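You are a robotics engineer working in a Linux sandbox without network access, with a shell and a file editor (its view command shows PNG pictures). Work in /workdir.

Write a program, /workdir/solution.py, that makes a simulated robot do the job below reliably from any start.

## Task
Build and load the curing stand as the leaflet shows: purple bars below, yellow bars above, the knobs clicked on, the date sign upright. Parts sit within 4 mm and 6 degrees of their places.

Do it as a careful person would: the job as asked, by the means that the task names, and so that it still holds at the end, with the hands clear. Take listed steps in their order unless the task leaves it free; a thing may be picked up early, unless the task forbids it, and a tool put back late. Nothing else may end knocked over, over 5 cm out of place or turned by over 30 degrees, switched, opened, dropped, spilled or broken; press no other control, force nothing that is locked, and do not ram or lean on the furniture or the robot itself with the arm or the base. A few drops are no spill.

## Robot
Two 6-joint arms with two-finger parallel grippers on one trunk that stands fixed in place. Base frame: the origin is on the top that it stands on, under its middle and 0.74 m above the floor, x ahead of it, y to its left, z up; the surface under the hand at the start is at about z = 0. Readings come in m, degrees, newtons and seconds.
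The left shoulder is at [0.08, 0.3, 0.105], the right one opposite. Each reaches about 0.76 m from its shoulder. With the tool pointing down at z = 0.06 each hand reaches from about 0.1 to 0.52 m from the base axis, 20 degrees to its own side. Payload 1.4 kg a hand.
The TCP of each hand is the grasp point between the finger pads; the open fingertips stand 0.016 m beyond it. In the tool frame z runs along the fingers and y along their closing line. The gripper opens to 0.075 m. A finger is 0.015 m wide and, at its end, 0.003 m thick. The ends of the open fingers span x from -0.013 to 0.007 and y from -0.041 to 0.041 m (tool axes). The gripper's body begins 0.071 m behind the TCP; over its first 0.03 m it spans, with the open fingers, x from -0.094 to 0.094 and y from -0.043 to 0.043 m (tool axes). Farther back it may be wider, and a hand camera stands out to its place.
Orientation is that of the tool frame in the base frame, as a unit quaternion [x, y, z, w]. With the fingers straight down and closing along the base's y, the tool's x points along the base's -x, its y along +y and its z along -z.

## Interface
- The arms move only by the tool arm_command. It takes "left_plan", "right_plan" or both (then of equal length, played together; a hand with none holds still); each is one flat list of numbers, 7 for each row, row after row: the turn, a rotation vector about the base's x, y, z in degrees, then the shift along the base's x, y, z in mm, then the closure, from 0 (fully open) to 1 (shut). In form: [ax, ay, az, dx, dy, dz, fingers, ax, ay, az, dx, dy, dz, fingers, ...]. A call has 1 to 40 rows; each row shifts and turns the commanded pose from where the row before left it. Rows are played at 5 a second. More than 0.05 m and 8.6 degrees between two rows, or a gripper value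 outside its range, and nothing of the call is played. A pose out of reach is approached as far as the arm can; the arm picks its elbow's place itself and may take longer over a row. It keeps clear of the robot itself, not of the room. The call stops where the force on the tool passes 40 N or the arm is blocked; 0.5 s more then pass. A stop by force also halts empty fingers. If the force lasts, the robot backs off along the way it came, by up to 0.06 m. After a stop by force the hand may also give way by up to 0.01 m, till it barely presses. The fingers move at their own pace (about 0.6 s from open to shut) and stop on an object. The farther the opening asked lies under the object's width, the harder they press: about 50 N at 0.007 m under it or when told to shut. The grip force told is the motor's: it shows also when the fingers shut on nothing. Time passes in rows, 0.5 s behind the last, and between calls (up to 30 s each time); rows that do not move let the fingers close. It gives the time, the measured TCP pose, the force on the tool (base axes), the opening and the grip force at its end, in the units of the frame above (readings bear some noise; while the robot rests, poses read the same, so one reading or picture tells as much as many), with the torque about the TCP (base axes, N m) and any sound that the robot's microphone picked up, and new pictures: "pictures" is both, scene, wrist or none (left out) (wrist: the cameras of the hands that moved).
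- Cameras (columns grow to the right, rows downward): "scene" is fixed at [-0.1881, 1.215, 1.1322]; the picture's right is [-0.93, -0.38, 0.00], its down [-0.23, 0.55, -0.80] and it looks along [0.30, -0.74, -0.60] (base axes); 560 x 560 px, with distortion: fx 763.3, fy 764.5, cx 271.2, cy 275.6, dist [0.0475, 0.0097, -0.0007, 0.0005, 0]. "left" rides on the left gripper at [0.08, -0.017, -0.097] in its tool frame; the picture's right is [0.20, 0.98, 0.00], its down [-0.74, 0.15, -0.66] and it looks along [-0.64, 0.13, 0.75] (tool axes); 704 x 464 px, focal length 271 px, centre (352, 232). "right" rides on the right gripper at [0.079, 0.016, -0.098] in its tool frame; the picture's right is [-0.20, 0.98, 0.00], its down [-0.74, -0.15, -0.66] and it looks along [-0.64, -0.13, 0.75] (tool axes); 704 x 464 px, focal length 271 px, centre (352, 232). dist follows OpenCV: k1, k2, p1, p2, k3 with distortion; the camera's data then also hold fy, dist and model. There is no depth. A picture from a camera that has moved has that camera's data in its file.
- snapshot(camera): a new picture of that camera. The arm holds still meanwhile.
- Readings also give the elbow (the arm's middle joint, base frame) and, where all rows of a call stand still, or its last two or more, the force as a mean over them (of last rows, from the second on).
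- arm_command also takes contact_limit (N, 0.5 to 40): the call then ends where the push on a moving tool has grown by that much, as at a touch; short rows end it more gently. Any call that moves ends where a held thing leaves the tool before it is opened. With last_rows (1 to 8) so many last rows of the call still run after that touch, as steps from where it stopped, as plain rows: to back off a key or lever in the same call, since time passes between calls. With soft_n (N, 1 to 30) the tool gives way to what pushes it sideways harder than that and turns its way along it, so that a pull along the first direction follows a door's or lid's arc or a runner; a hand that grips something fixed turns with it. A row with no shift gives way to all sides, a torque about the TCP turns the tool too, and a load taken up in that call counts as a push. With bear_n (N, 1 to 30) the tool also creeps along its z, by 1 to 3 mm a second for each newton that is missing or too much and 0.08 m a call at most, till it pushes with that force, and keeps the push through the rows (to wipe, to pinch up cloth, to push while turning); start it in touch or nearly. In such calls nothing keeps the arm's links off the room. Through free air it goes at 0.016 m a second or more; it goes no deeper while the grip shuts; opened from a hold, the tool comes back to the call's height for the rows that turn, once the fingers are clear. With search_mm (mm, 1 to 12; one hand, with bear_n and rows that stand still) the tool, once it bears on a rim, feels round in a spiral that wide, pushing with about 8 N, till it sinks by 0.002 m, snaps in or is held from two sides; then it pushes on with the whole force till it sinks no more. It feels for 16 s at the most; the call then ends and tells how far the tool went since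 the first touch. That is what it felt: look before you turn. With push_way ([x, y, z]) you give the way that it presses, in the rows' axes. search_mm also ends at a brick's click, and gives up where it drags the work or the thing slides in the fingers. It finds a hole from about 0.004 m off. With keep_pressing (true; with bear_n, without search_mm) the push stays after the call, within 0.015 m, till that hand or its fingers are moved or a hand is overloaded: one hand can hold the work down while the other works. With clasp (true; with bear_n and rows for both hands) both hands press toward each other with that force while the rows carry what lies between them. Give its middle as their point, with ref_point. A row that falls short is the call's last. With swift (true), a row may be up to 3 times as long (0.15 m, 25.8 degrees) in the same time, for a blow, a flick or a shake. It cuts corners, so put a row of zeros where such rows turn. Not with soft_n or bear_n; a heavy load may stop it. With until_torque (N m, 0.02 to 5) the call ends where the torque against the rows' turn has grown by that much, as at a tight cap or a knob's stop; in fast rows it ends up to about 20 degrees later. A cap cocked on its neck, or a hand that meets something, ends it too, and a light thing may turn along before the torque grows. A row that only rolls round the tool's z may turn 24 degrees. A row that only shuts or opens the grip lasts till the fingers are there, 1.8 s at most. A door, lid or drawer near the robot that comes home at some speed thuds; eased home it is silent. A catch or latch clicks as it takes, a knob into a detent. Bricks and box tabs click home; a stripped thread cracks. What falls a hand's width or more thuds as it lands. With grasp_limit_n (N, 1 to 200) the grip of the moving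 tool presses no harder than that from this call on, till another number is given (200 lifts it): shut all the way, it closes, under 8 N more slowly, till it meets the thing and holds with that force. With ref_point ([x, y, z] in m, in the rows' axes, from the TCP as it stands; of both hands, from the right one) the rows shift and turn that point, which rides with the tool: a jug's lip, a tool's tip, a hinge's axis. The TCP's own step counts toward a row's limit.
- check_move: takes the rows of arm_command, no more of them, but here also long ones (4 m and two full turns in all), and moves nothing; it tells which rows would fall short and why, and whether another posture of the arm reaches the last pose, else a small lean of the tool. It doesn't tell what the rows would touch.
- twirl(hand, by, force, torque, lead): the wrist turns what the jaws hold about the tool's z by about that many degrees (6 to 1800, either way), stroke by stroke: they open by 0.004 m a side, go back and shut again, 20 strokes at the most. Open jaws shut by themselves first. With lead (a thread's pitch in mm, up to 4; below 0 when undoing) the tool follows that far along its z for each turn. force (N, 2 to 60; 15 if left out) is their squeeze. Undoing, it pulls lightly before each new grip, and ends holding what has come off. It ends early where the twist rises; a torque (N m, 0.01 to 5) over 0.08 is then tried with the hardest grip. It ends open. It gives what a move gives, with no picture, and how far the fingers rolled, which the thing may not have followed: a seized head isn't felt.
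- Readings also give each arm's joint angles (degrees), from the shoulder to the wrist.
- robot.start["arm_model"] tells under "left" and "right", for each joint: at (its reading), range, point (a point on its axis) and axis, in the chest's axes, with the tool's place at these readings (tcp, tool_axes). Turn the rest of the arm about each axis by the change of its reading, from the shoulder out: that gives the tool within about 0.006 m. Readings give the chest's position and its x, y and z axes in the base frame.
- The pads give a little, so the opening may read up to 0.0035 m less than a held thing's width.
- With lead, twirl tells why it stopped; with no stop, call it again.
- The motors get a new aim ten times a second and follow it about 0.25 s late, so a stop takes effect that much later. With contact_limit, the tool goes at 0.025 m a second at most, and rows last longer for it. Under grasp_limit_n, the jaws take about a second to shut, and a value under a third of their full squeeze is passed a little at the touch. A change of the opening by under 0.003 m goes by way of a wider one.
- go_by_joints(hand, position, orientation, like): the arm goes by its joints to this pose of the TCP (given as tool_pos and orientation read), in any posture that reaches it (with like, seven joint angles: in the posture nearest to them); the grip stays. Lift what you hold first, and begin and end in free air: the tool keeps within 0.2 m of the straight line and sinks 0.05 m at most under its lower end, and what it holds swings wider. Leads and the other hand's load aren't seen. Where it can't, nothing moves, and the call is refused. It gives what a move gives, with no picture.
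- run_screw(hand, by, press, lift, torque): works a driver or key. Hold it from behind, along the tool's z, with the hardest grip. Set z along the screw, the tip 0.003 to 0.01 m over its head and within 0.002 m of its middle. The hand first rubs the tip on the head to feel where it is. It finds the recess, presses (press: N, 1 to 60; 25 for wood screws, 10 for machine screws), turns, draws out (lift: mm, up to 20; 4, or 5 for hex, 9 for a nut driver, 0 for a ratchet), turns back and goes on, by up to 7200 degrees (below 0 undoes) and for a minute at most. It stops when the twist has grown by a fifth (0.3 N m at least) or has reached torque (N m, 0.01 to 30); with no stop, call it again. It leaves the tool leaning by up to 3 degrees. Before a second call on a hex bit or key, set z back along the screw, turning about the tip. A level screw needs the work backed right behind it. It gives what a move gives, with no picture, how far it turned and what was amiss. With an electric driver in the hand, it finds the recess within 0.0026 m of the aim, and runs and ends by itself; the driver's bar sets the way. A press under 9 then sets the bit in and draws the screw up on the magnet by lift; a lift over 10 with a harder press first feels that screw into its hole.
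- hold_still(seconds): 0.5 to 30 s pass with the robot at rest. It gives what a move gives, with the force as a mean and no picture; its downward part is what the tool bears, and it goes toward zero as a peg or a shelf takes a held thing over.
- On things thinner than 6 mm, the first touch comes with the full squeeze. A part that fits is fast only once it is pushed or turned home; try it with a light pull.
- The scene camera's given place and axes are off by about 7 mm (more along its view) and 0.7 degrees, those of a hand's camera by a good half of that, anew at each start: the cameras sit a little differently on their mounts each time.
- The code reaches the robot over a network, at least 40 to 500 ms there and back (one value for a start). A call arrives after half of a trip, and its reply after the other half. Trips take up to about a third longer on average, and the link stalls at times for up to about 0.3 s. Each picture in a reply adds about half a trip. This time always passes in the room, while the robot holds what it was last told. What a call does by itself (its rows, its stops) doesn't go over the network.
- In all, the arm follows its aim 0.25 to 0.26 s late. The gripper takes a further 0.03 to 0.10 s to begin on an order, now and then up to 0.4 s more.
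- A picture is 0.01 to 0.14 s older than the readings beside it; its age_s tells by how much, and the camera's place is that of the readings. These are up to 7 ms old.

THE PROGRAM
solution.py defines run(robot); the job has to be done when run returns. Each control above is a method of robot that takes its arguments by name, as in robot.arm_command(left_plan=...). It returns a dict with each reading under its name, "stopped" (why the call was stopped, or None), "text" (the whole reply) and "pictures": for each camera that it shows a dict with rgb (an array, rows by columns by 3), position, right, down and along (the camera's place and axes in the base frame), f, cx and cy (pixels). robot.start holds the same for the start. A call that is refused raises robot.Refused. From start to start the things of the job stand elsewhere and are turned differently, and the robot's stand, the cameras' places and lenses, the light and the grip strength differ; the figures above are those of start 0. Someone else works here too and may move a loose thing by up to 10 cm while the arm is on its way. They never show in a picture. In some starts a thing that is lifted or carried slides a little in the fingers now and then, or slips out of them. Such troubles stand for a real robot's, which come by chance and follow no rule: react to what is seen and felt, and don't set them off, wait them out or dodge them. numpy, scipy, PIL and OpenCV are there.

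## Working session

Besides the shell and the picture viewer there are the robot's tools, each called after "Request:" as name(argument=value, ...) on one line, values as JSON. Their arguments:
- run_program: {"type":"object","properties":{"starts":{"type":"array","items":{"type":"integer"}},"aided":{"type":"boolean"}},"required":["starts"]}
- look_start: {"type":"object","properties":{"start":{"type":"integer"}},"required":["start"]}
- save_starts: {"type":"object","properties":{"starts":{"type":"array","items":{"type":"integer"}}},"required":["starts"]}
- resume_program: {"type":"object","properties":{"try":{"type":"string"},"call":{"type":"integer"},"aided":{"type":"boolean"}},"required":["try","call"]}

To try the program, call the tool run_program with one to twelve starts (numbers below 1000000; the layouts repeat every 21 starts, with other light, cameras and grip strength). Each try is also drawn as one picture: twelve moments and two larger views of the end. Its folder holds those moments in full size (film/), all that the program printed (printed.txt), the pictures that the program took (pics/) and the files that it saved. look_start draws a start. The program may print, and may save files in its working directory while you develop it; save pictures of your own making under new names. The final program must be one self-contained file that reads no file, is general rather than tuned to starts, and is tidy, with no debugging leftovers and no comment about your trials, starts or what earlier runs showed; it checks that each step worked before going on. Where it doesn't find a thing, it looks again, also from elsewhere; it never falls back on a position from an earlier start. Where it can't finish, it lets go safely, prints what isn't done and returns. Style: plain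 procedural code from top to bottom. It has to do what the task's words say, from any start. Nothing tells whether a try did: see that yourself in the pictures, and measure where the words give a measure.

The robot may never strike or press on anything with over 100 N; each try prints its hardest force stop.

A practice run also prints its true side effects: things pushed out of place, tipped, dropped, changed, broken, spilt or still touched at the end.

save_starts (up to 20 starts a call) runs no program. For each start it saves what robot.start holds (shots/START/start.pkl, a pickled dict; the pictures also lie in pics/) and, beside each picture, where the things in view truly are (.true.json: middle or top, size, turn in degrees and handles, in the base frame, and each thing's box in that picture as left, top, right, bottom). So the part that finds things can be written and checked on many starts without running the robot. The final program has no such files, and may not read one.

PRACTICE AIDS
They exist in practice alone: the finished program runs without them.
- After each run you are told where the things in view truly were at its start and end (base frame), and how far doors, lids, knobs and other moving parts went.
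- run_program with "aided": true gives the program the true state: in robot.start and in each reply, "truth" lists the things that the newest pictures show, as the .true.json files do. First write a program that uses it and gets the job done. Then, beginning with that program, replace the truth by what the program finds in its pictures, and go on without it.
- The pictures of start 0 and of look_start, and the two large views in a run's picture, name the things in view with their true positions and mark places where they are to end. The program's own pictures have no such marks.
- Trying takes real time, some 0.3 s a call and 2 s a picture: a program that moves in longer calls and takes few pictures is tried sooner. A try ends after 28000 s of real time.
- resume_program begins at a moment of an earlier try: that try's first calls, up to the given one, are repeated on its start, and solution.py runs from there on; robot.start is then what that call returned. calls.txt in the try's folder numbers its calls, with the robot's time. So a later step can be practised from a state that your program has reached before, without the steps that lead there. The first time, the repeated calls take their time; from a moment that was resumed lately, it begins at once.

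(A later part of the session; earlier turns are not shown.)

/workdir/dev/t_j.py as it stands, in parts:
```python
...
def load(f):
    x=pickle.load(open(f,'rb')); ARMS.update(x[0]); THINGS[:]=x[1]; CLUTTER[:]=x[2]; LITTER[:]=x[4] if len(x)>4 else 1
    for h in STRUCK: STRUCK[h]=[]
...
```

```bash
cd /workdir; ls runs | grep 023; ls runs/023_start134 runs/023_start134/film; cat runs/023_start131/printed.txt; tail -5 runs/023_start134/calls.txt | cut -c1-300
```

```text
023_start126
023_start127
023_start129
023_start131
023_start134
023_start135
023_start136
023_start137
023_start138
023_start141
023_start144
runs/023_start134:
calls.txt
film
film.png
pics
printed.txt
solution.py

runs/023_start134/film:
00_0s.png
01_63s.png
02_117s.png
03_223s.png
04_312s.png
05_488s.png
06_683s.png
07_991s.png
08_1166s.png
09_1451s.png
10_1700s.png
11_2053s.png
Trouble: the left arm was stopped: stopped in row 12 (left hand): the held thing left the tool; the commanded pose is now the measured one
Trouble: the sign part is not where it was
Trouble: the sign part is not where it was
Trouble: the sign part is not where it was
Trouble: the sign part is not where it was
Trouble: the sign part is not where it was
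Trouble: the sign part is not where it was
Trouble: the sign part is not in its place
The stand is built and loaded.
571 2036.5 s arm_command
572 2038.2 s arm_command
573 2047.5 s arm_command
574 2051.6 s arm_command
575 2052.8 s go_by_joints
```

View /workdir/runs/023_start131/film.png

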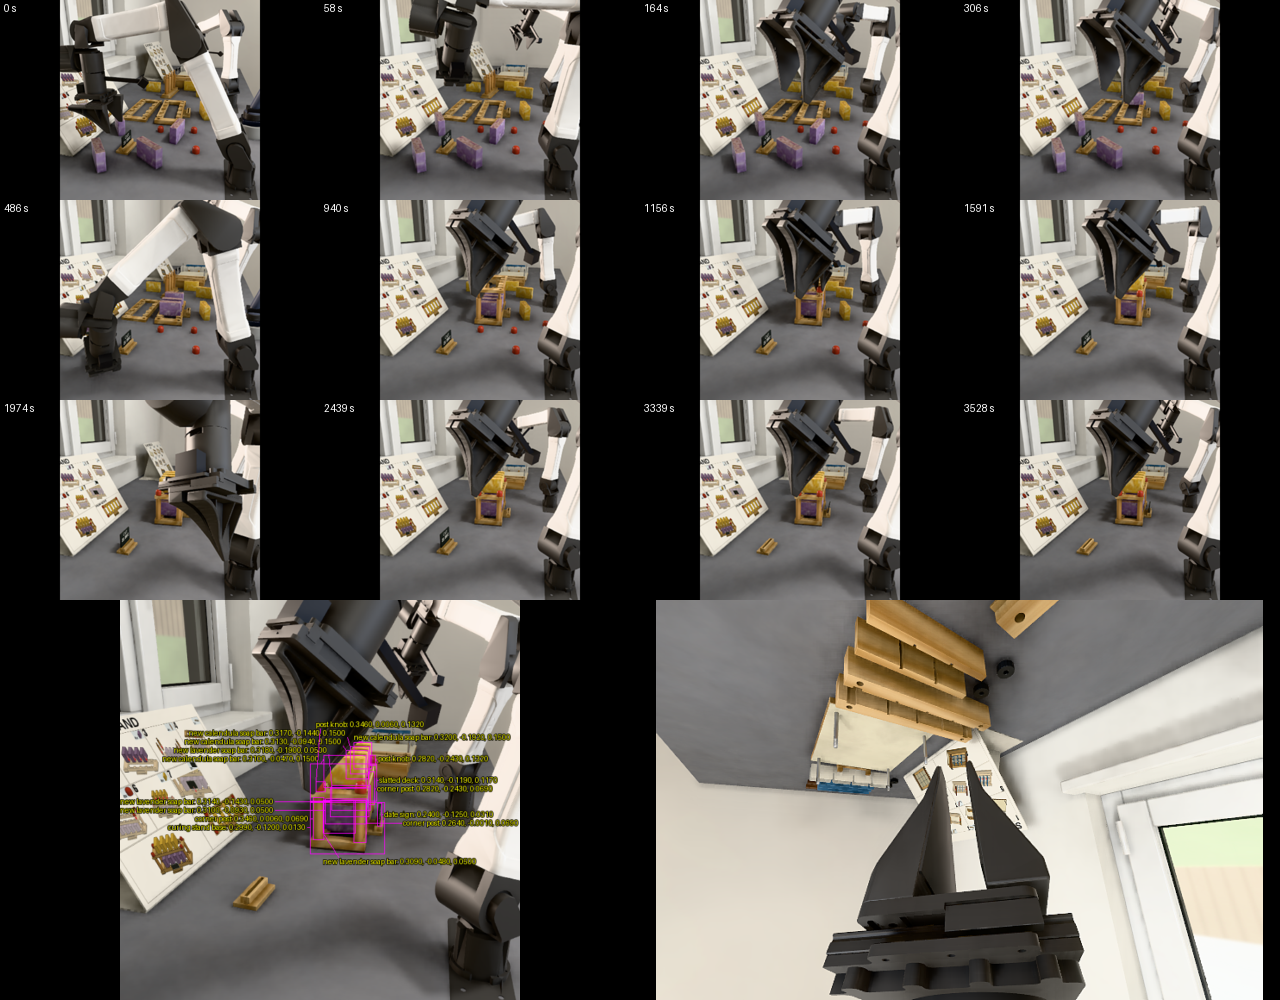

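```bash
mkdir -p /workdir/tmp && cd /workdir/tmp && cat > meas023.py <<'EOF'
import numpy as np
R={
134:dict(b=(.306,.184,-90),d=(.322,.184,-90),p=[(.281,.306),(.363,.306),(.279,.062)],l=[(.321,.255,-1),(.32,.113,0),(.32,.207,-1),(.319,.161,0)],y=[(.32,.111,0),(.323,.255,0),(.321,.209,0),(.321,.161,0)],s=(.247,.185,90),b0=(.307,.184,-91)),
135:dict(b=(.311,-.212,-89),d=(.325,-.212,91),p=[(.287,-.334),(.369,-.332),(.363,-.088),(.282,-.091)],l=[(.326,-.187,1),(.324,-.236,1),(.322,-.14,1),(.329,-.284,-178)],y=[(.325,-.188,-179),(.326,-.285,-179),(.324,-.14,-179),(.325,-.236,1)],s=(.252,-.213,-89),b0=(.312,-.211,-88)),
131:dict(b=(.299,-.12,-86),d=(.314,-.119,-86),p=[(.346,.006),(.264,-.001),(.282,-.243)],l=[(.318,-.19,4),(.31,-.093,-176),(.314,-.143,4),(.309,-.048,4)],y=[(.313,-.094,-176),(.31,-.047,-176),(.32,-.192,-175),(.317,-.144,4)],s=(.24,-.125,94),b0=(.304,-.119,-85)),
136:dict(b=(.274,.178,-96),d=(.288,.177,84),p=[(.342,.294),(.261,.303),(.316,.051),(.235,.06)],l=[(.294,.249,-6),(.289,.201,174),(.285,.153,-6),(.279,.106,-6)],y=[(.28,.105,-6),(.285,.152,-6),(.29,.201,174),(.294,.25,-5)],s=(.215,.184,-96),b0=(.274,.178,-96)),
138:dict(b=(.29,-.23,-89),d=(.305,-.23,-90),p=[(.344,-.107),(.265,-.352),(.262,-.108)],l=[(.306,-.255,-180),(.305,-.206,1),(.305,-.303,-179),(.304,-.157,-180)],y=[(.303,-.158,0),(.302,-.206,-180),(.303,-.254,0),(.305,-.301,0)],s=(.231,-.231,91),b0=(.29,-.23,-89)),
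141:dict(b=(.278,-.21,-84),d=(.292,-.209,96),p=[(.319,-.082),(.265,-.334),(.238,-.091)],l=[(.288,-.185,7),(.296,-.233,7),(.301,-.28,-173),(.285,-.136,7)],y=[(.282,-.138,-174),(.299,-.279,6),(.287,-.186,-174),(.293,-.233,-174)],s=(.219,-.216,-84),b0=(.278,-.21,-84)),
144:dict(b=(.262,.119,-93),d=(.275,.117,-93),p=[(.324,.237),(.242,.242),(.228,-.002),(.31,-.006)],l=[(.273,.046,-3),(.279,.191,-3),(.278,.143,-3),(.274,.095,176)],y=[(.277,.142,177),(.279,.19,-3),(.274,.093,-3),(.27,.046,-4)],s=(.203,.122,-93),b0=(.261,.119,-93)),
129:dict(b=(.169,.027,-102),d=(.183,.024,-102),p=[(.167,.152),(.118,-.087),(.198,-.104)],l=[(.197,.094,-12),(.179,.002,-11),(.187,.049,168),(.169,-.045,-11)],y=[(.197,.094,168),(.187,.047,169),(.178,0,-11),(.169,-.046,-11)],s=(.111,.039,78),b0=(.169,.027,-102)),
126:dict(b=(.237,-.069,-12),d=(.24,-.055,168),p=[(.35,-.121),(.368,-.041)],l=[(.169,-.039,78),(.218,-.048,78),(.264,-.06,-102),(.31,-.071,-102)],y=[(.263,-.059,-102),(.309,-.072,-102),(.171,-.041,78),(.216,-.049,-102)],s=(.224,-.127,-12),b0=(.237,-.069,-12)),
137:dict(b=(.239,.358,-96),d=(.255,.357,84),p=[(.227,.482),(.308,.473),(.199,.24)],l=[(.254,.379,174),(.244,.286,173),(.251,.332,174),(.261,.428,174)],y=[(.257,.381,-6),(.25,.333,-6),(.246,.287,173),(.264,.427,173)],s=(.181,.364,-96),b0=(.211,.331,-96)),
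127:dict(b=(.304,-.123,-93),d=(.319,-.123,-93),p=[(.353,-.248),(.271,-.243)],l=[(.316,-.147,-2),(.315,-.196,177),(.319,-.1,-3),(.322,-.051,177)],y=[(.318,-.148,-3),(.321,-.052,-3),(.315,-.195,-3),(.32,-.099,177)],s=(.245,-.12,-93),b0=(.304,-.123,-93)),
}
def ang(a): return abs((a+90)%180-90)
for k,r in R.items():
    a=np.radians(r['b'][2]); u=np.array([np.cos(a),np.sin(a)]); v=np.array([-u[1],u[0]])
    c=np.array(r['b'][:2])+.0145*v
    loc=lambda p:1000*np.array([(np.array(p[:2])-c)@u,(np.array(p[:2])-c)@v])
    bar=lambda L:max(min(np.hypot(loc(p)[0]-x,loc(p)[1]) for x in(-72,-24,24,72)) for p in L)
    post=max(np.hypot(*(abs(loc(p))-(122,41))) for p in r['p'])
    turn=max([ang(p[2]-r['b'][2]-90) for p in r['l']+r['y']]+[ang(r['d'][2]-r['b'][2]),ang(r['s'][2]-r['b'][2])])
    print(k,'deck %.1f posts %.1f purple %.1f yellow %.1f'%(np.hypot(*loc(r['d'])),post,bar(r['l']),bar(r['y'])),'sign',loc(r['s']).round(1),'turn',turn,'base moved %.0f'%(1000*np.hypot(r['b'][0]-r['b0'][0],r['b'][1]-r['b0'][1])))
EOF
python meas023.py; cd /workdir; for s in 134 135 131 136 138 141 144 129 126 137 127; do ls runs/023_start$s/pics | tail -3 | tr '\n' ' '; echo; done; cmp solution.py runs/023_start127/solution.py && echo same
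```

```text
134 deck 1.5 posts 1.5 purple 1.8 yellow 2.7 sign [ -1.  -73.5] turn 1 base moved 1
135 deck 0.6 posts 1.7 purple 2.3 yellow 1.5 sign [ -0.  -73.5] turn 1 base moved 1
131 deck 0.5 posts 1.1 purple 2.7 yellow 2.1 sign [  0.9 -73.7] turn 1 base moved 5
136 deck 0.7 posts 1.1 purple 2.2 yellow 2.7 sign [  0.2 -73.8] turn 1 base moved 0
138 deck 0.6 posts 0.8 purple 1.7 yellow 2.1 sign [ -0.  -73.5] turn 1 base moved 0
141 deck 0.7 posts 1.7 purple 2.0 yellow 3.2 sign [ -0.2 -73.8] turn 1 base moved 0
144 deck 1.9 posts 1.3 purple 1.5 yellow 2.7 sign [  0.1 -73.6] turn 1 base moved 1
129 deck 0.2 posts 1.5 purple 1.9 yellow 1.3 sign [  0.3 -73.7] turn 1 base moved 0
126 deck 0.2 posts 1.1 purple 2.3 yellow 2.6 sign [ -0.7 -73.9] turn 0 base moved 0
137 deck 1.7 posts 1.6 purple 2.4 yellow 3.2 sign [  0.1 -72.8] turn 1 base moved 39
127 deck 0.9 posts 0.5 purple 1.4 yellow 1.3 sign [  0.1 -73.6] turn 1 base moved 0
626_left.png 632_right.json 632_right.png 
577_left.png 583_right.json 583_right.png 
993_left.png 998_right.json 998_right.png 
572_left.png 574_left.json 574_left.png 
616_right.png 619_right.json 619_right.png 
669_right.png 673_right.json 673_right.png 
569_left.png 571_left.json 571_left.png 
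663_left.png 666_left.json 666_left.png 
601_left.png 606_right.json 606_right.png 
629_left.png 634_right.json 634_right.png 
694_left.png 700_right.json 700_right.png 
same
```

```bash
cd /workdir; python - <<'EOF'
from PIL import Image, ImageDraw
import glob
S=[134,135,131,136,138,141,144,129,126,137,127]
W=Image.new('RGB',(4*420,3*420))
for i,s in enumerate(S):
    f=sorted(glob.glob(f'runs/023_start{s}/film/*.png'))[-1]
    im=Image.open(f).convert('RGB'); print(s,f,im.size)
    im=im.resize((420,420)); ImageDraw.Draw(im).text((5,5),str(s),fill=(255,0,0))
    W.paste(im,((i%4)*420,(i//4)*420))
W.save('tmp/ends023.png')
EOF
```

```text
134 runs/023_start134/film/11_2053s.png (640, 400)
135 runs/023_start135/film/11_1758s.png (640, 400)
131 runs/023_start131/film/11_3528s.png (640, 400)
136 runs/023_start136/film/11_1840s.png (640, 400)
138 runs/023_start138/film/11_1798s.png (640, 400)
141 runs/023_start141/film/11_1955s.png (640, 400)
144 runs/023_start144/film/11_1699s.png (640, 400)
129 runs/023_start129/film/11_2007s.png (640, 400)
126 runs/023_start126/film/11_1766s.png (640, 400)
137 runs/023_start137/film/11_1909s.png (640, 400)
127 runs/023_start127/film/11_2228s.png (640, 400)
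```

View /workdir/tmp/ends023.png

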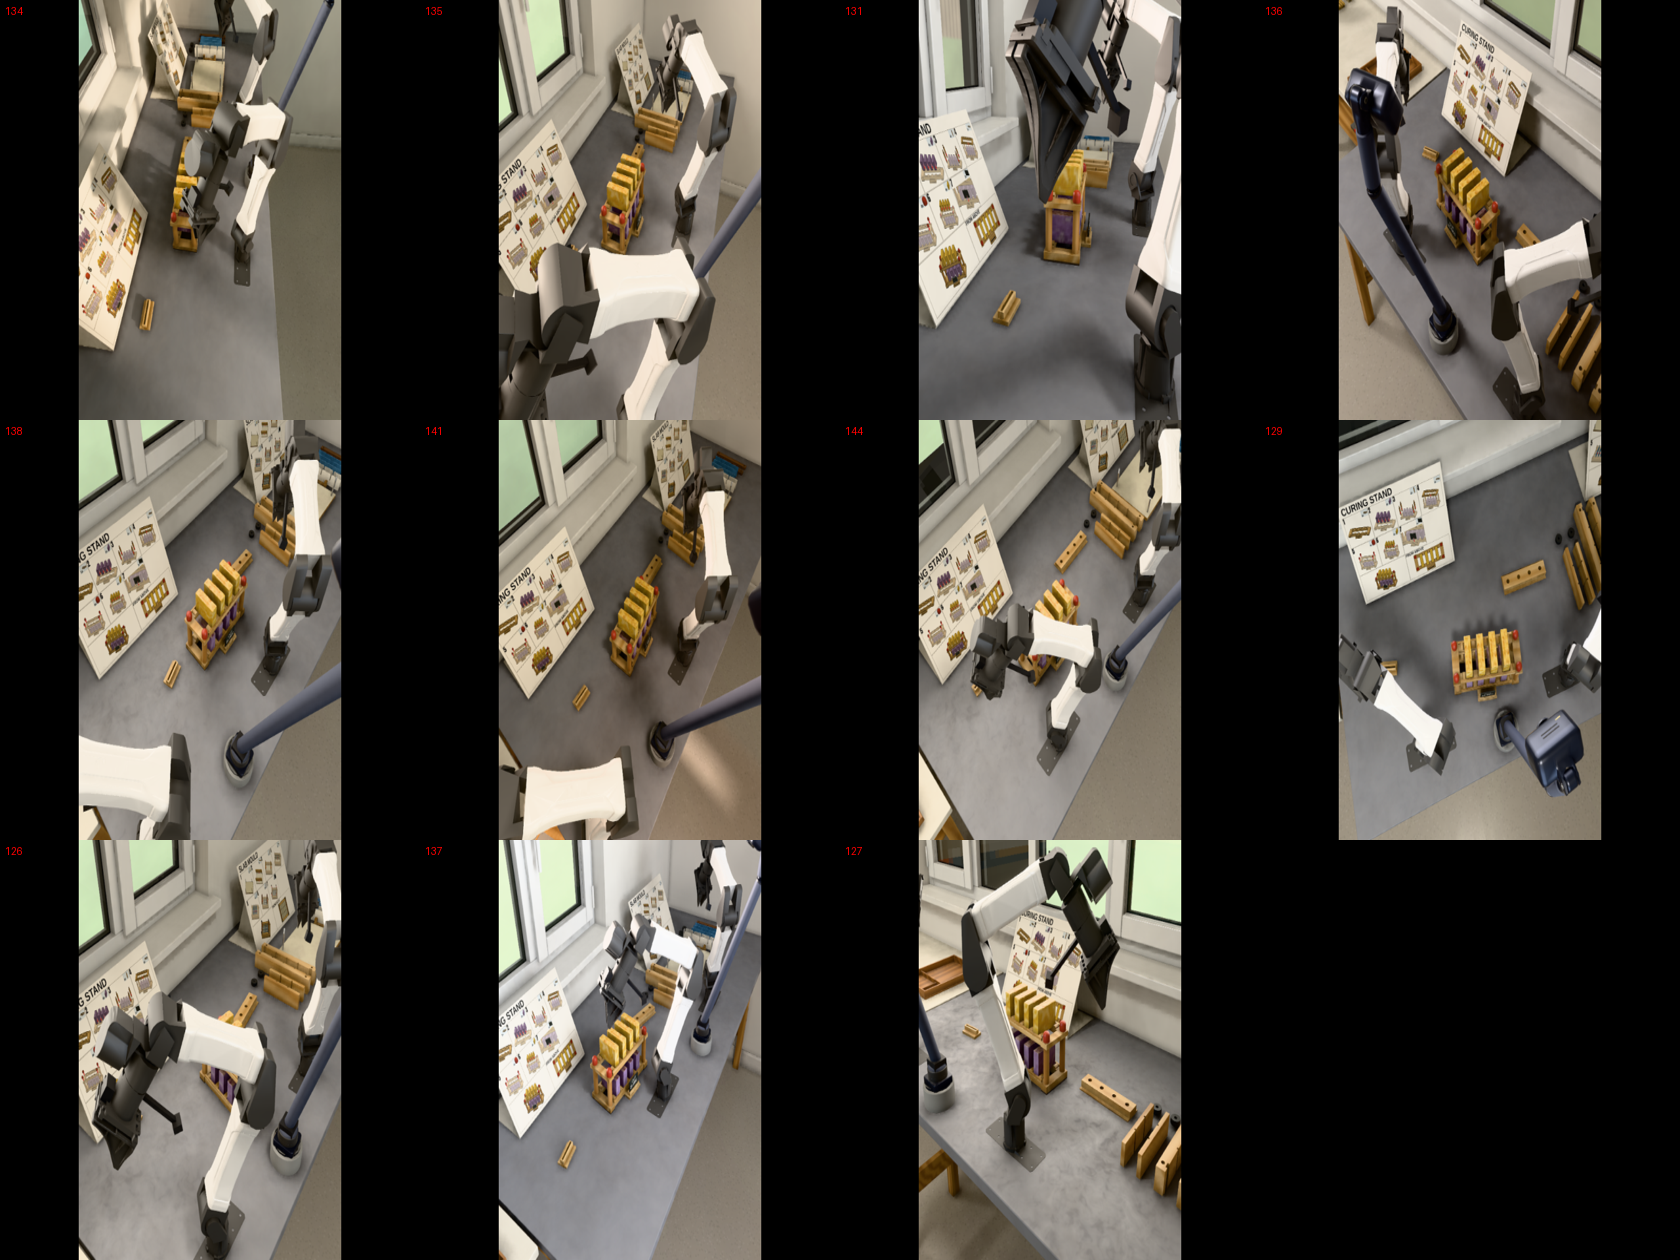

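```bash
cd /workdir; python - <<'EOF'
from PIL import Image, ImageDraw
import glob, json, numpy as np
B={134:(.322,.184),135:(.325,-.212),131:(.314,-.119),136:(.288,.177),138:(.305,-.23),141:(.292,-.209),144:(.275,.117),129:(.183,.024),126:(.24,-.055),137:(.255,.357),127:(.319,-.123)}
A={134:-90,135:-89,131:-86,136:-96,138:-89,141:-84,144:-93,129:-102,126:-12,137:-96,127:-93}
W=Image.new('RGB',(4*440,3*440))
print(open(sorted(glob.glob('runs/023_start134/pics/*.json'))[-1]).read()[:500])
for i,(s,c) in enumerate(B.items()):
    a=np.radians(A[s]); u=np.array([np.cos(a),np.sin(a),0]); v=np.array([-u[1],u[0],0]); C=np.array([*c,.135])
    K=[C+x*u+y*v for x in(-.122,.122) for y in(-.041,.041)]
    best=None
    for f in sorted(glob.glob(f'runs/023_start{s}/pics/*.png'))[-22:]:
        if 'scene' in f: continue
        try: j=json.load(open(f[:-4]+'.json'))
        except Exception: continue
        M=np.array([j['right'],j['down'],j['along']]); q=(np.array(K)-j['position'])@M.T
        if (q[:,2]<.03).any(): continue
        uv=q[:,:2]/q[:,2:]*j['f']+[j['cx'],j['cy']]
        if (uv>15).all() and (uv[:,0]<690).all() and (uv[:,1]<330).all(): best=(f,uv)
    if best is None: print(s,'none'); continue
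    f,uv=best; m=uv.mean(0); r=max(abs(uv-m).max()+45,110)
    im=Image.open(f).convert('RGB').crop((int(m[0]-r),int(m[1]-r),int(m[0]+r),int(m[1]+r))).resize((440,440),Image.LANCZOS)
    ImageDraw.Draw(im).text((5,5),f[9:],fill=(0,255,0)); W.paste(im,((i%4)*440,(i//4)*440))
W.save('tmp/knobs023.png')
EOF
grep -n "click" solution.py
```

```text
{"position": [0.0821, 0.143, 0.1067], "right": [0.3665, 0.4677, 0.8043], "down": [0.0772, -0.8768, 0.4746], "along": [0.9272, -0.1118, -0.3575], "f": 270.8, "cx": 352.0, "cy": 232.0, "age_s": 0.03}
138 none
144 none
129 none
1482:    """Notes the part as placed. All but a knob, whose click has told enough, are due for a check; the sign may lean."""
1489:    """Counts a loose part that sits in a place as placed; a knob may sit there without having clicked on."""
1515:        clicked = found and thing["kind"] == "knob" and "place" in thing and overlap(thing, found)
1516:        if found and found["match"] > seen["match"] + 0.2 and not clicked:
1518:        elif clicked or seen["match"] > 0.3:
1669:def click_on(robot, hand, goal):
1705:        if click_on(robot, hand, goal) if thing["kind"] == "knob" and anchor else sinks_in(robot, hand, goal, depth):
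```

View /workdir/tmp/knobs023.png

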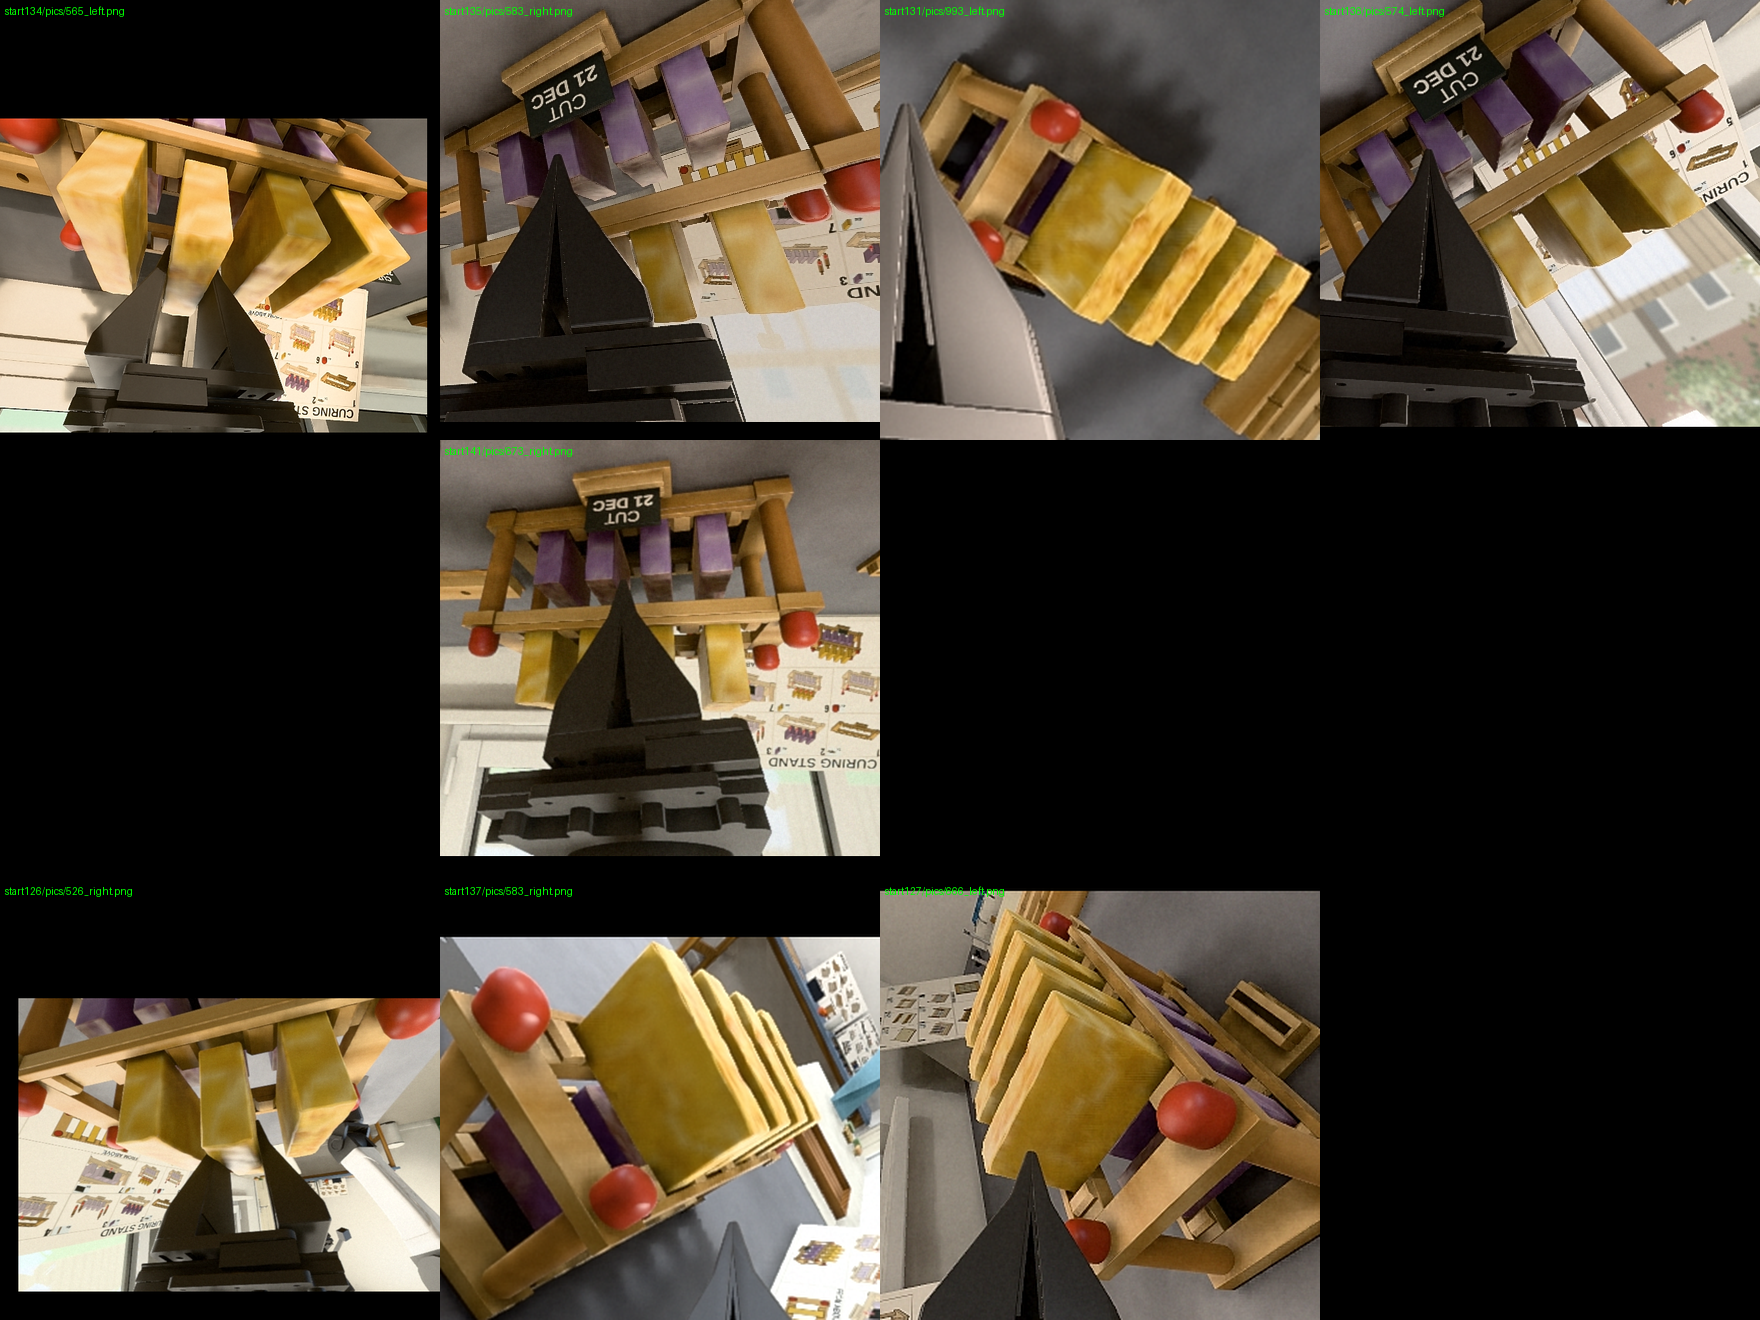

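```bash
cd /workdir; sed -n 1478,1545p solution.py; sed -n 1660,1800p solution.py; python - <<'EOF'
from PIL import Image, ImageDraw
import glob
S=[134,135,131,136,138,141,144,129,126,137,127]
W=Image.new('RGB',(3*560,4*369))
for i,s in enumerate(S):
    f=sorted(glob.glob(f'runs/023_start{s}/pics/*.png'))[-1]
    im=Image.open(f).convert('RGB').rotate(180).resize((560,369),Image.LANCZOS); ImageDraw.Draw(im).text((5,5),f[9:],fill=(0,255,0))
    W.paste(im,((i%3)*560,(i//3)*369))
W.save('tmp/last023.png')
EOF
```

```text
    return best if best and best["match"] > {"sign": 0.45}.get(kind, SURE + 0.05 * (kind not in COLOURED)) else None


def count_placed(thing, place):
    """Notes the part as placed. All but a knob, whose click has told enough, are due for a check; the sign may lean."""
    kind = thing["kind"]
    thing.update(T=place_pose(kind, place), place=place, on="base", tumbled=False)
    thing.update(suspect=False, due=kind != "knob", leaning=kind == "sign")


def note_place(thing):
    """Counts a loose part that sits in a place as placed; a knob may sit there without having clicked on."""
    kind = thing["kind"]
    for place in free_places(kind) if kind in STEPS and kind != "knob" and not missing(PARTS[kind]["anchor"]) else ():
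        if sits_in(thing, place):
            count_placed(thing, place)


def adopt(thing):
    """Adds a thing that was found."""
    note_place(thing)
    thing["tumbled"] = thing.get("tumbled") or thing["kind"] == "knob"
    THINGS.extend(single for single in contents(thing) if missing(single["kind"]))


def built_in(thing):
    """Whether the part is placed and a later step has begun."""
    later = STEPS[STEPS.index(thing["kind"]) + 1:]
    return "place" in thing and any("place" in other and other["kind"] in later for other in THINGS)


def recheck(views, thing):
    """Keeps a part that the views bear out, or else takes a clearly better find for it."""
    seen = refit(views, thing, spread(0.3, 1, 1.5, 0.6), without(thing))
    if seen["match"] < (0.35 if thing["kind"] == "sign" else SURE) and seen["shown"] > 30:
        lose(thing)
        found = seek(views, thing["kind"])
        clicked = found and thing["kind"] == "knob" and "place" in thing and overlap(thing, found)
        if found and found["match"] > seen["match"] + 0.2 and not clicked:
            adopt(found)
        elif clicked or seen["match"] > 0.3:
            THINGS.append(thing)
    elif "on" not in thing:
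        thing["T"] = seen["T"]
        note_place(thing)


def look_again(robot):
    """Looks over the table from other places, and finds again what is not where it was."""
    views = []
    for hand in SIDE:
        for read, _ in SURVEY:
            goal = true_joints(hand, read + RANDOM.uniform(-1, 1, 6) * [10, 4, 4, 5, 10, 10])
            if clearance(hand, goal, OPEN, obstacles(hand)) > 0.025:
                travel(robot, hand, goal, 0)
                views.append(look(robot, hand))
        park(robot, hand)
    for kind in WANTED:
        known = [thing for thing in THINGS if thing["kind"] == kind]
        while missing(kind) and (found := seek(views, "full rack" if kind == "rack" and missing("post") == 4 else kind)):
            adopt(found)
        for thing in known:
            if kind not in STEPS:
                follow(views, thing)
            elif not built_in(thing):
                recheck(views, thing)
    map_table(views)
    if missing("base") or missing("deck"):
def snapped(hand):
    return ARMS[hand]["heard"].rfind("snap") > ARMS[hand]["heard"].rfind("pop")


def open_jaws(robot, hand, by):
    relax(robot, hand)
    set_jaws(robot, hand, min(ARMS[hand]["width"] + by, OPEN))


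def click_on(robot, hand, goal):
    """Presses the knob harder and harder until it snaps on and stays on when the jaws open."""
    for force in (3, 8, 13):
        ease(robot, hand, goal, 0.0015, 0.001 * (force < 5), force)
        if snapped(hand):
            open_jaws(robot, hand, 0.008)
            if snapped(hand):
                return True
            set_jaws(robot, hand, 0)
        elif tool_now(hand)[Z, 3] - goal[Z, 3] > 0.006:
            break
    return False


def sinks_in(robot, hand, goal, depth):
    """Pushes the load home lightly; False if it stays above its seat by more than it has slid in the fingers."""
    if tool_now(hand)[Z, 3] - goal[Z, 3] < max(depth - 0.002, 0.0035):
        ease(robot, hand, goal, 0.0015, 0.001 * (depth > 0), 3)
    height = tool_now(hand)[Z, 3] - goal[Z, 3]
    return height < (0.0035 if depth else 0.012) or height - see_load(look(robot, hand), ARMS[hand]["load"]) < 0.0035


def seat_load(robot, hand, seat, depth, anchor=None):
    """Carries the load over its seat (a pose on the anchor, or on the table), and feels it in by that depth."""
    thing = ARMS[hand]["load"]
    rise = PARTS[thing["kind"]]["rise"]
    travel(robot, hand, joints_of(hand, up((the(anchor)["T"] @ seat if anchor else seat) @ inv(thing["grip"]), rise)), load=thing)
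    for circle, pace in SEARCHES:
        goal = line_up(robot, hand, anchor, seat)
        slide(robot, hand, up(goal, depth + 0.008))
        settle(robot, hand, up(goal, depth + 0.005))
        goal = line_up(robot, hand, anchor, seat)
        if (np.abs(step_between(tool_now(hand), up(goal, depth + 0.005))[3:]) > [0.0008, 0.0008, 0.003]).any():
            settle(robot, hand, up(goal, depth + 0.005))
        ARMS[hand]["heard"] = ""
        ease(robot, hand, up(goal, max(depth - 0.0075, -0.001)), pace, circle * (depth > 0))
        if click_on(robot, hand, goal) if thing["kind"] == "knob" and anchor else sinks_in(robot, hand, goal, depth):
            return
        relax(robot, hand)
        back_out(robot, hand)
    raise RuntimeError(f"the {thing['kind']} part does not go in")


def let_go(robot, hand):
    """Opens the jaws a little and draws the hand back."""
    ARMS[hand].update(load=None, droop=np.zeros(6))
    if ARMS[hand]["opening"] == 0:
        open_jaws(robot, hand, 0.015)
    back_out(robot, hand)


def leave_upright(robot, hand, guide):
    """Takes the jaws off the sign's top edge, and looks whether it stays upright."""
    sign = the("sign")
    set_jaws(robot, hand, 0.018)
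    ease(robot, hand, up(guide, 0.025))
    seen = refit([look(robot, hand)], sign, spread(3, 0.5, 0.5, 0.7), without(sign))
    sign["leaning"] = abs(seen["T"][Z, Y]) > np.sin(np.radians(3.5))


def stand_upright(robot, hand):
    """Lets the sign drop to the slot's floor between half-open jaws, and guides its top edge upright with them."""
    (rating,), (tools,) = rate_guides(hand)
    away = np.array([np.abs(step_between(tool_now(hand), tool) / spread(7, 7, 14, 14)).max() for tool in tools])
    guide = tools[np.argmax(rating + tools[:, Z, Z] - 50 * np.maximum(away - 1, 0))]
    relax(robot, hand)
    set_jaws(robot, hand, 0.0075)
    ease(robot, hand, guide, 0.001)
    leave_upright(robot, hand, guide)


def straighten(robot, move):
    """Brings the jaws down round the top edge of the leaning sign, and shuts them until it is upright."""
    hand, sign = move["hand"], move["thing"]
    sign["guided"] = sign.get("guided", 0) + 1
    guide = inv(sign["T"]) @ move["put"]
    travel(robot, hand, joints_of(hand, up(move["put"], PARTS["guide"]["rise"])), 0.018)
    see_stand(look(robot, hand), "base")
    guide = sign["T"] @ guide
    ease(robot, hand, guide)
    settle(robot, hand, guide, 0.0012)
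    set_jaws(robot, hand, 0.0075)
    leave_upright(robot, hand, guide)
    back_out(robot, hand)


def check_place(view, thing):
    """Looks whether a placed part sits well. One that two views in a row show out of its place counts as loose again."""
    see_stand(view, "deck" if thing["kind"] == "deck" else PARTS[thing["kind"]]["anchor"])
    seen = refit([view], thing, spread(2, 1.5, 1.5, 1.5), without(thing))
    match = fit([view], dict(thing), spread(0.3, 0.7, 0.7, 0.5), without(thing))
    wrong = max(match, seen["match"]) < 0.35 or (seen["match"] > match + 0.12 and not sits_in(seen, thing["place"]))
    wrong = wrong and seen["shown"] > 15 and thing.get("faults", 0) < 2
    if wrong and thing["suspect"]:
        del thing["place"], thing["on"]
        thing.update(T=seen["T"], tumbled=True, faults=thing.get("faults", 0) + 1)
        raise RuntimeError(f"the {thing['kind']} part is not in its place")
    thing["leaning"] |= thing["kind"] == "sign" and seen["match"] > match + 0.08 and abs(seen["T"][Z, Y]) > np.sin(np.radians(5))
    thing.update(suspect=wrong, due=wrong or (thing["leaning"] and thing.get("guided", 0) < 6))


def due(kind):
    """The placed parts of that kind that are still to be looked at from the side."""
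    return [thing for thing in THINGS if thing["kind"] == kind and "place" in thing and thing.get("due")]


def side_view(things):
    """The hand and the joint angles from which the heights of these things show best."""
    yaw, pitch, roll, distance, above = RANDOM.uniform([0, 105, 0, 0.15, 10], [360, 160, 360, 0.32, 30], (10000, 5)).T
    middle = np.mean([thing["T"][:3, 3] for thing in things], 0)
    cameras = shift(*middle) @ turn(Z, yaw) @ turn(Y, pitch) @ shift(0, 0, -distance) @ turn(Z, roll) @ turn(X, -above)
    options = []
    for hand, arm in ARMS.items():
        postures = joints_of(hand, cameras[cameras[:, Z, Z] < -0.25] @ inv(arm["mount"]))
        postures = np.vstack([postures[room(hand, postures) > 10][:600], true_joints(hand, PARKED)])
        for q in postures[clearance(hand, postures, 0, obstacles(hand)) > 0.03][:80]:
            view, doubt = dict(arm["view"], read=read_joints(hand, q), width=0), 0
            place_view(view)
            for thing in things:
                J = np.vstack([np.diag(1 / spread(9, 9, 9, 9))] + [edges["J"] for _, edges in edges_in([view], thing, THINGS)])
                doubt += np.linalg.inv(J.T @ J)[5, 5] ** 0.5
            options.append((doubt, hand, q))
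    return min(options, key=lambda option: option[0])[1:]


def inspect(robot, things):
    """Looks at placed parts from the side."""
    hand, q = side_view(things)
    park(robot, "left" if hand == "right" else "right")
    travel(robot, hand, q, 0)
    view = look(robot, hand)
    for thing in things:
```

View /workdir/tmp/last023.png

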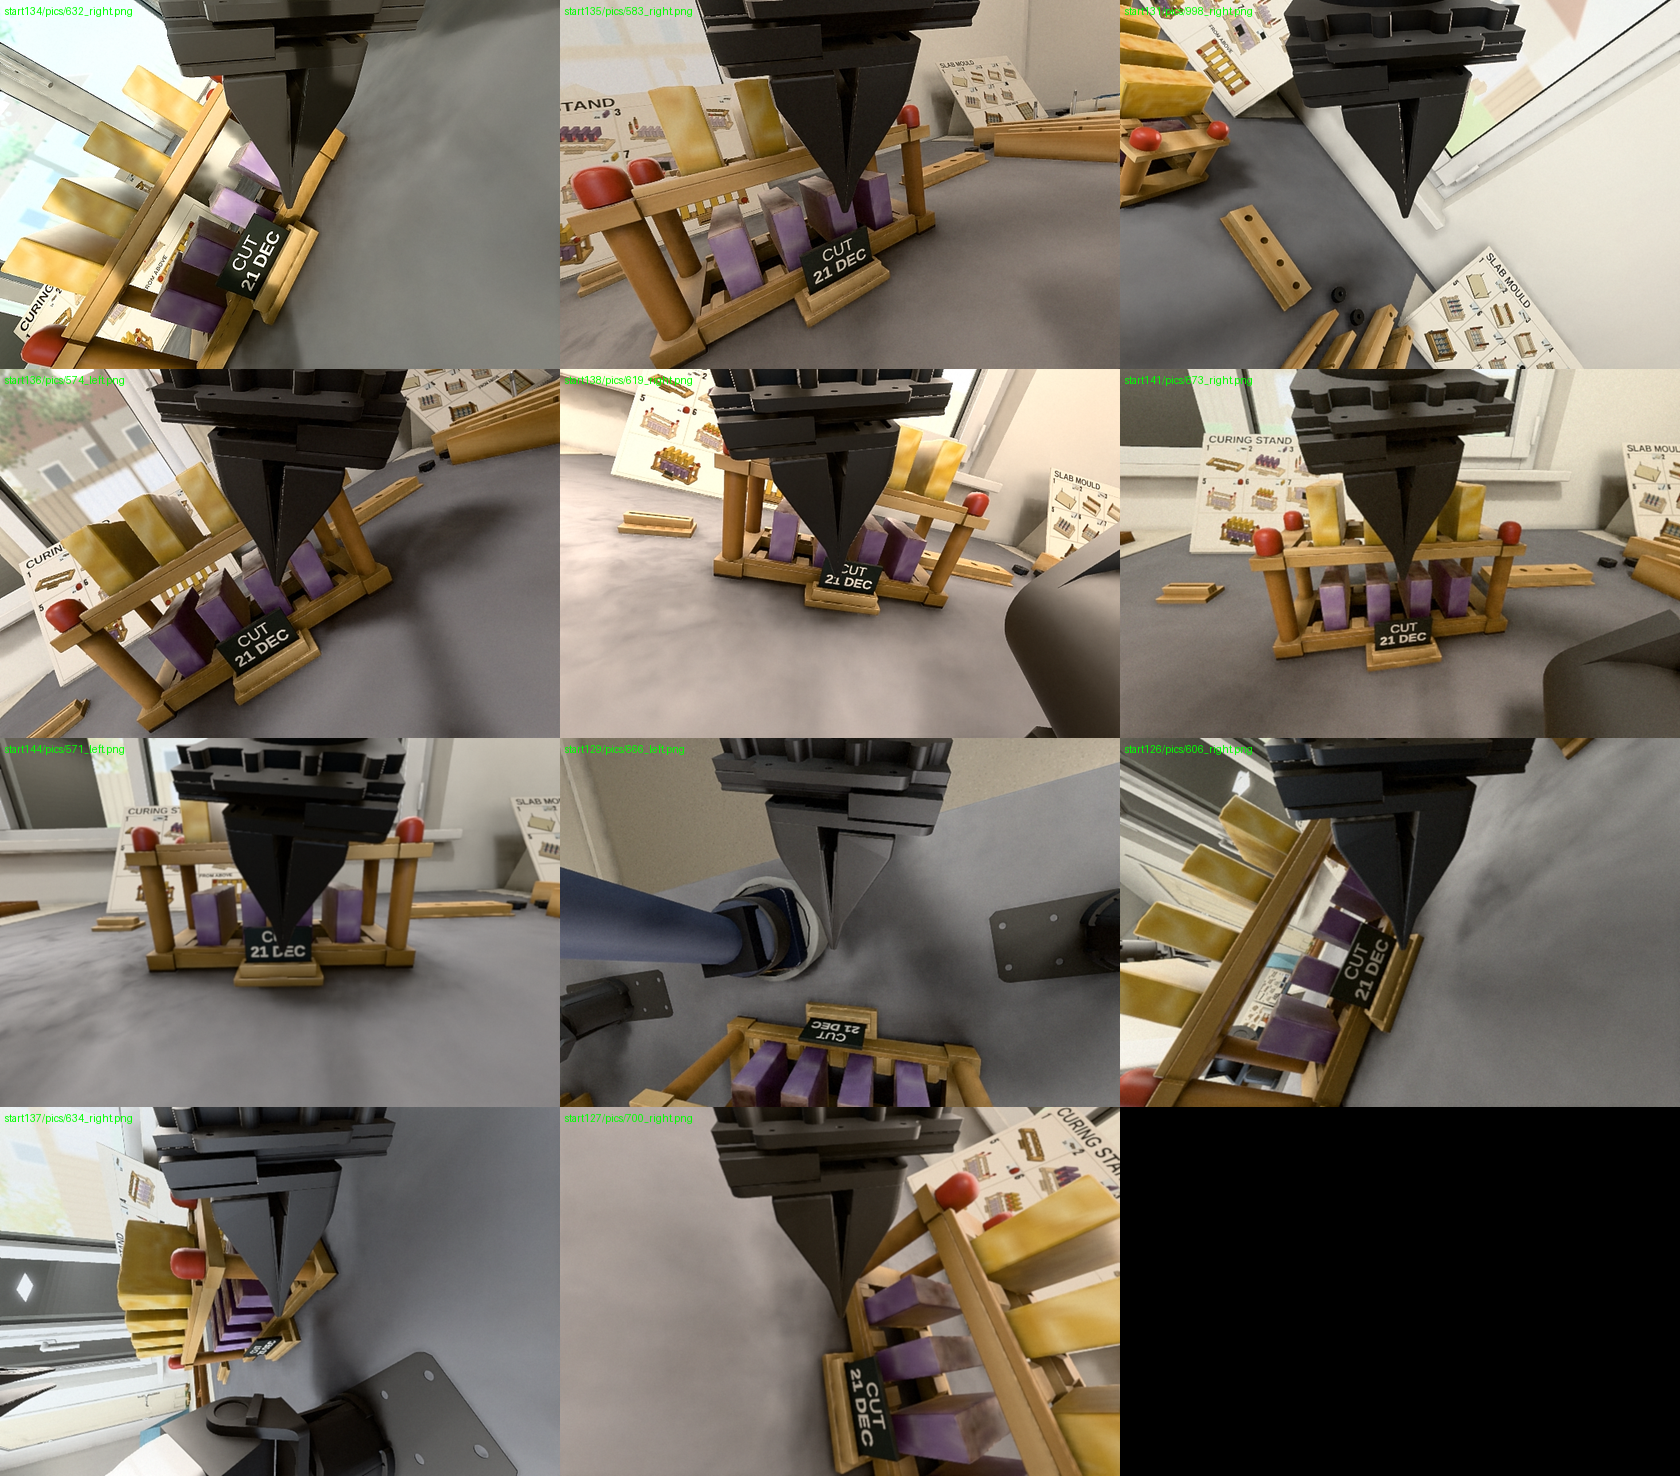

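```bash
cd /workdir; grep -n "is not where it was" solution.py; sed -n "$(grep -n '^def take' solution.py | cut -d: -f1),+48p" solution.py; grep -n "^def aim\|^def sight\|^def find_for" solution.py; ls runs/023_start131/pics/*.png | xargs -n1 basename | tr '\n' ' ' | cut -c1-6000
```

```text
1526:    """Looks over the table from other places, and finds again what is not where it was."""
1564:        raise RuntimeError("the stand is not where it was")
1631:        raise RuntimeError(f"the {thing['kind']} part is not where it was")
000_left.png 000_right.png 000_scene.png 009_left.png 012_left.png 018_left.png 021_left.png 024_left.png 026_left.png 031_left.png 034_left.png 040_right.png 043_right.png 049_right.png 052_right.png 054_right.png 057_right.png 061_right.png 064_right.png 074_right.png 086_right.png 093_right.png 1000_right.png 1004_right.png 1006_right.png 1008_right.png 1013_right.png 1021_right.png 1029_right.png 102_right.png 1035_right.png 1047_right.png 1048_right.png 1050_right.png 109_left.png 117_left.png 124_left.png 132_left.png 136_left.png 147_left.png 153_left.png 163_left.png 169_left.png 181_left.png 187_left.png 195_left.png 198_left.png 205_right.png 214_right.png 220_right.png 227_right.png 231_right.png 242_right.png 245_right.png 256_right.png 261_right.png 270_right.png 274_right.png 283_right.png 287_right.png 295_right.png 301_right.png 307_right.png 312_right.png 315_right.png 323_right.png 330_right.png 335_right.png 338_right.png 341_right.png 349_right.png 355_left.png 362_left.png 369_left.png 386_right.png 393_right.png 399_right.png 412_right.png 423_right.png 428_right.png 441_right.png 450_right.png 456_right.png 470_right.png 480_right.png 485_right.png 492_right.png 497_right.png 506_right.png 511_right.png 518_right.png 523_right.png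 532_right.png 538_right.png 549_right.png 556_right.png 564_right.png 570_right.png 577_right.png 582_left.png 587_left.png 600_left.png 602_left.png 606_left.png 608_left.png 610_left.png 612_left.png 615_left.png 617_left.png 622_right.png 624_right.png 628_right.png 631_right.png 633_right.png 637_right.png 644_left.png 648_left.png 650_left.png 655_left.png 657_left.png 659_left.png 661_left.png 663_left.png 665_left.png 670_right.png 672_right.png 676_right.png 678_right.png 680_right.png 684_right.png 687_right.png 695_left.png 700_left.png 702_left.png 706_left.png 708_left.png 711_left.png 713_left.png 716_left.png 718_left.png 723_right.png 725_right.png 729_right.png 731_right.png 733_right.png 737_right.png 745_left.png 749_left.png 751_left.png 755_left.png 757_left.png 759_left.png 761_left.png 764_left.png 766_left.png 771_right.png 773_right.png 777_right.png 779_right.png 781_right.png 784_right.png 786_right.png 794_left.png 799_left.png 801_left.png 806_left.png 808_left.png 810_left.png 812_left.png 815_left.png 817_left.png 822_right.png 824_right.png 828_right.png 830_right.png 832_right.png 834_right.png 838_right.png 846_left.png 850_left.png 852_left.png 856_left.png 858_left.png 860_left.png 862_left.png 865_left.png 867_left.png 872_right.png 874_right.png 879_right.png 881_right.png 883_right.png 886_right.png 893_left.png 898_left.png 900_left.png 904_left.png 906_left.png 908_left.png 910_left.png 913_left.png 915_left.png 921_right.png 923_right.png 926_right.png 928_right.png 930_right.png 936_left.png 944_left.png 950_left.png 960_left.png 961_left.png 968_right.png 970_right.png 976_left.png 978_left.png 982_left.png 984_left.png 986_left.png 988_left.png 991_left.png 993_left.png 998_right.png sed: -e expression #1, char 5: unknown command: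 '
'
```

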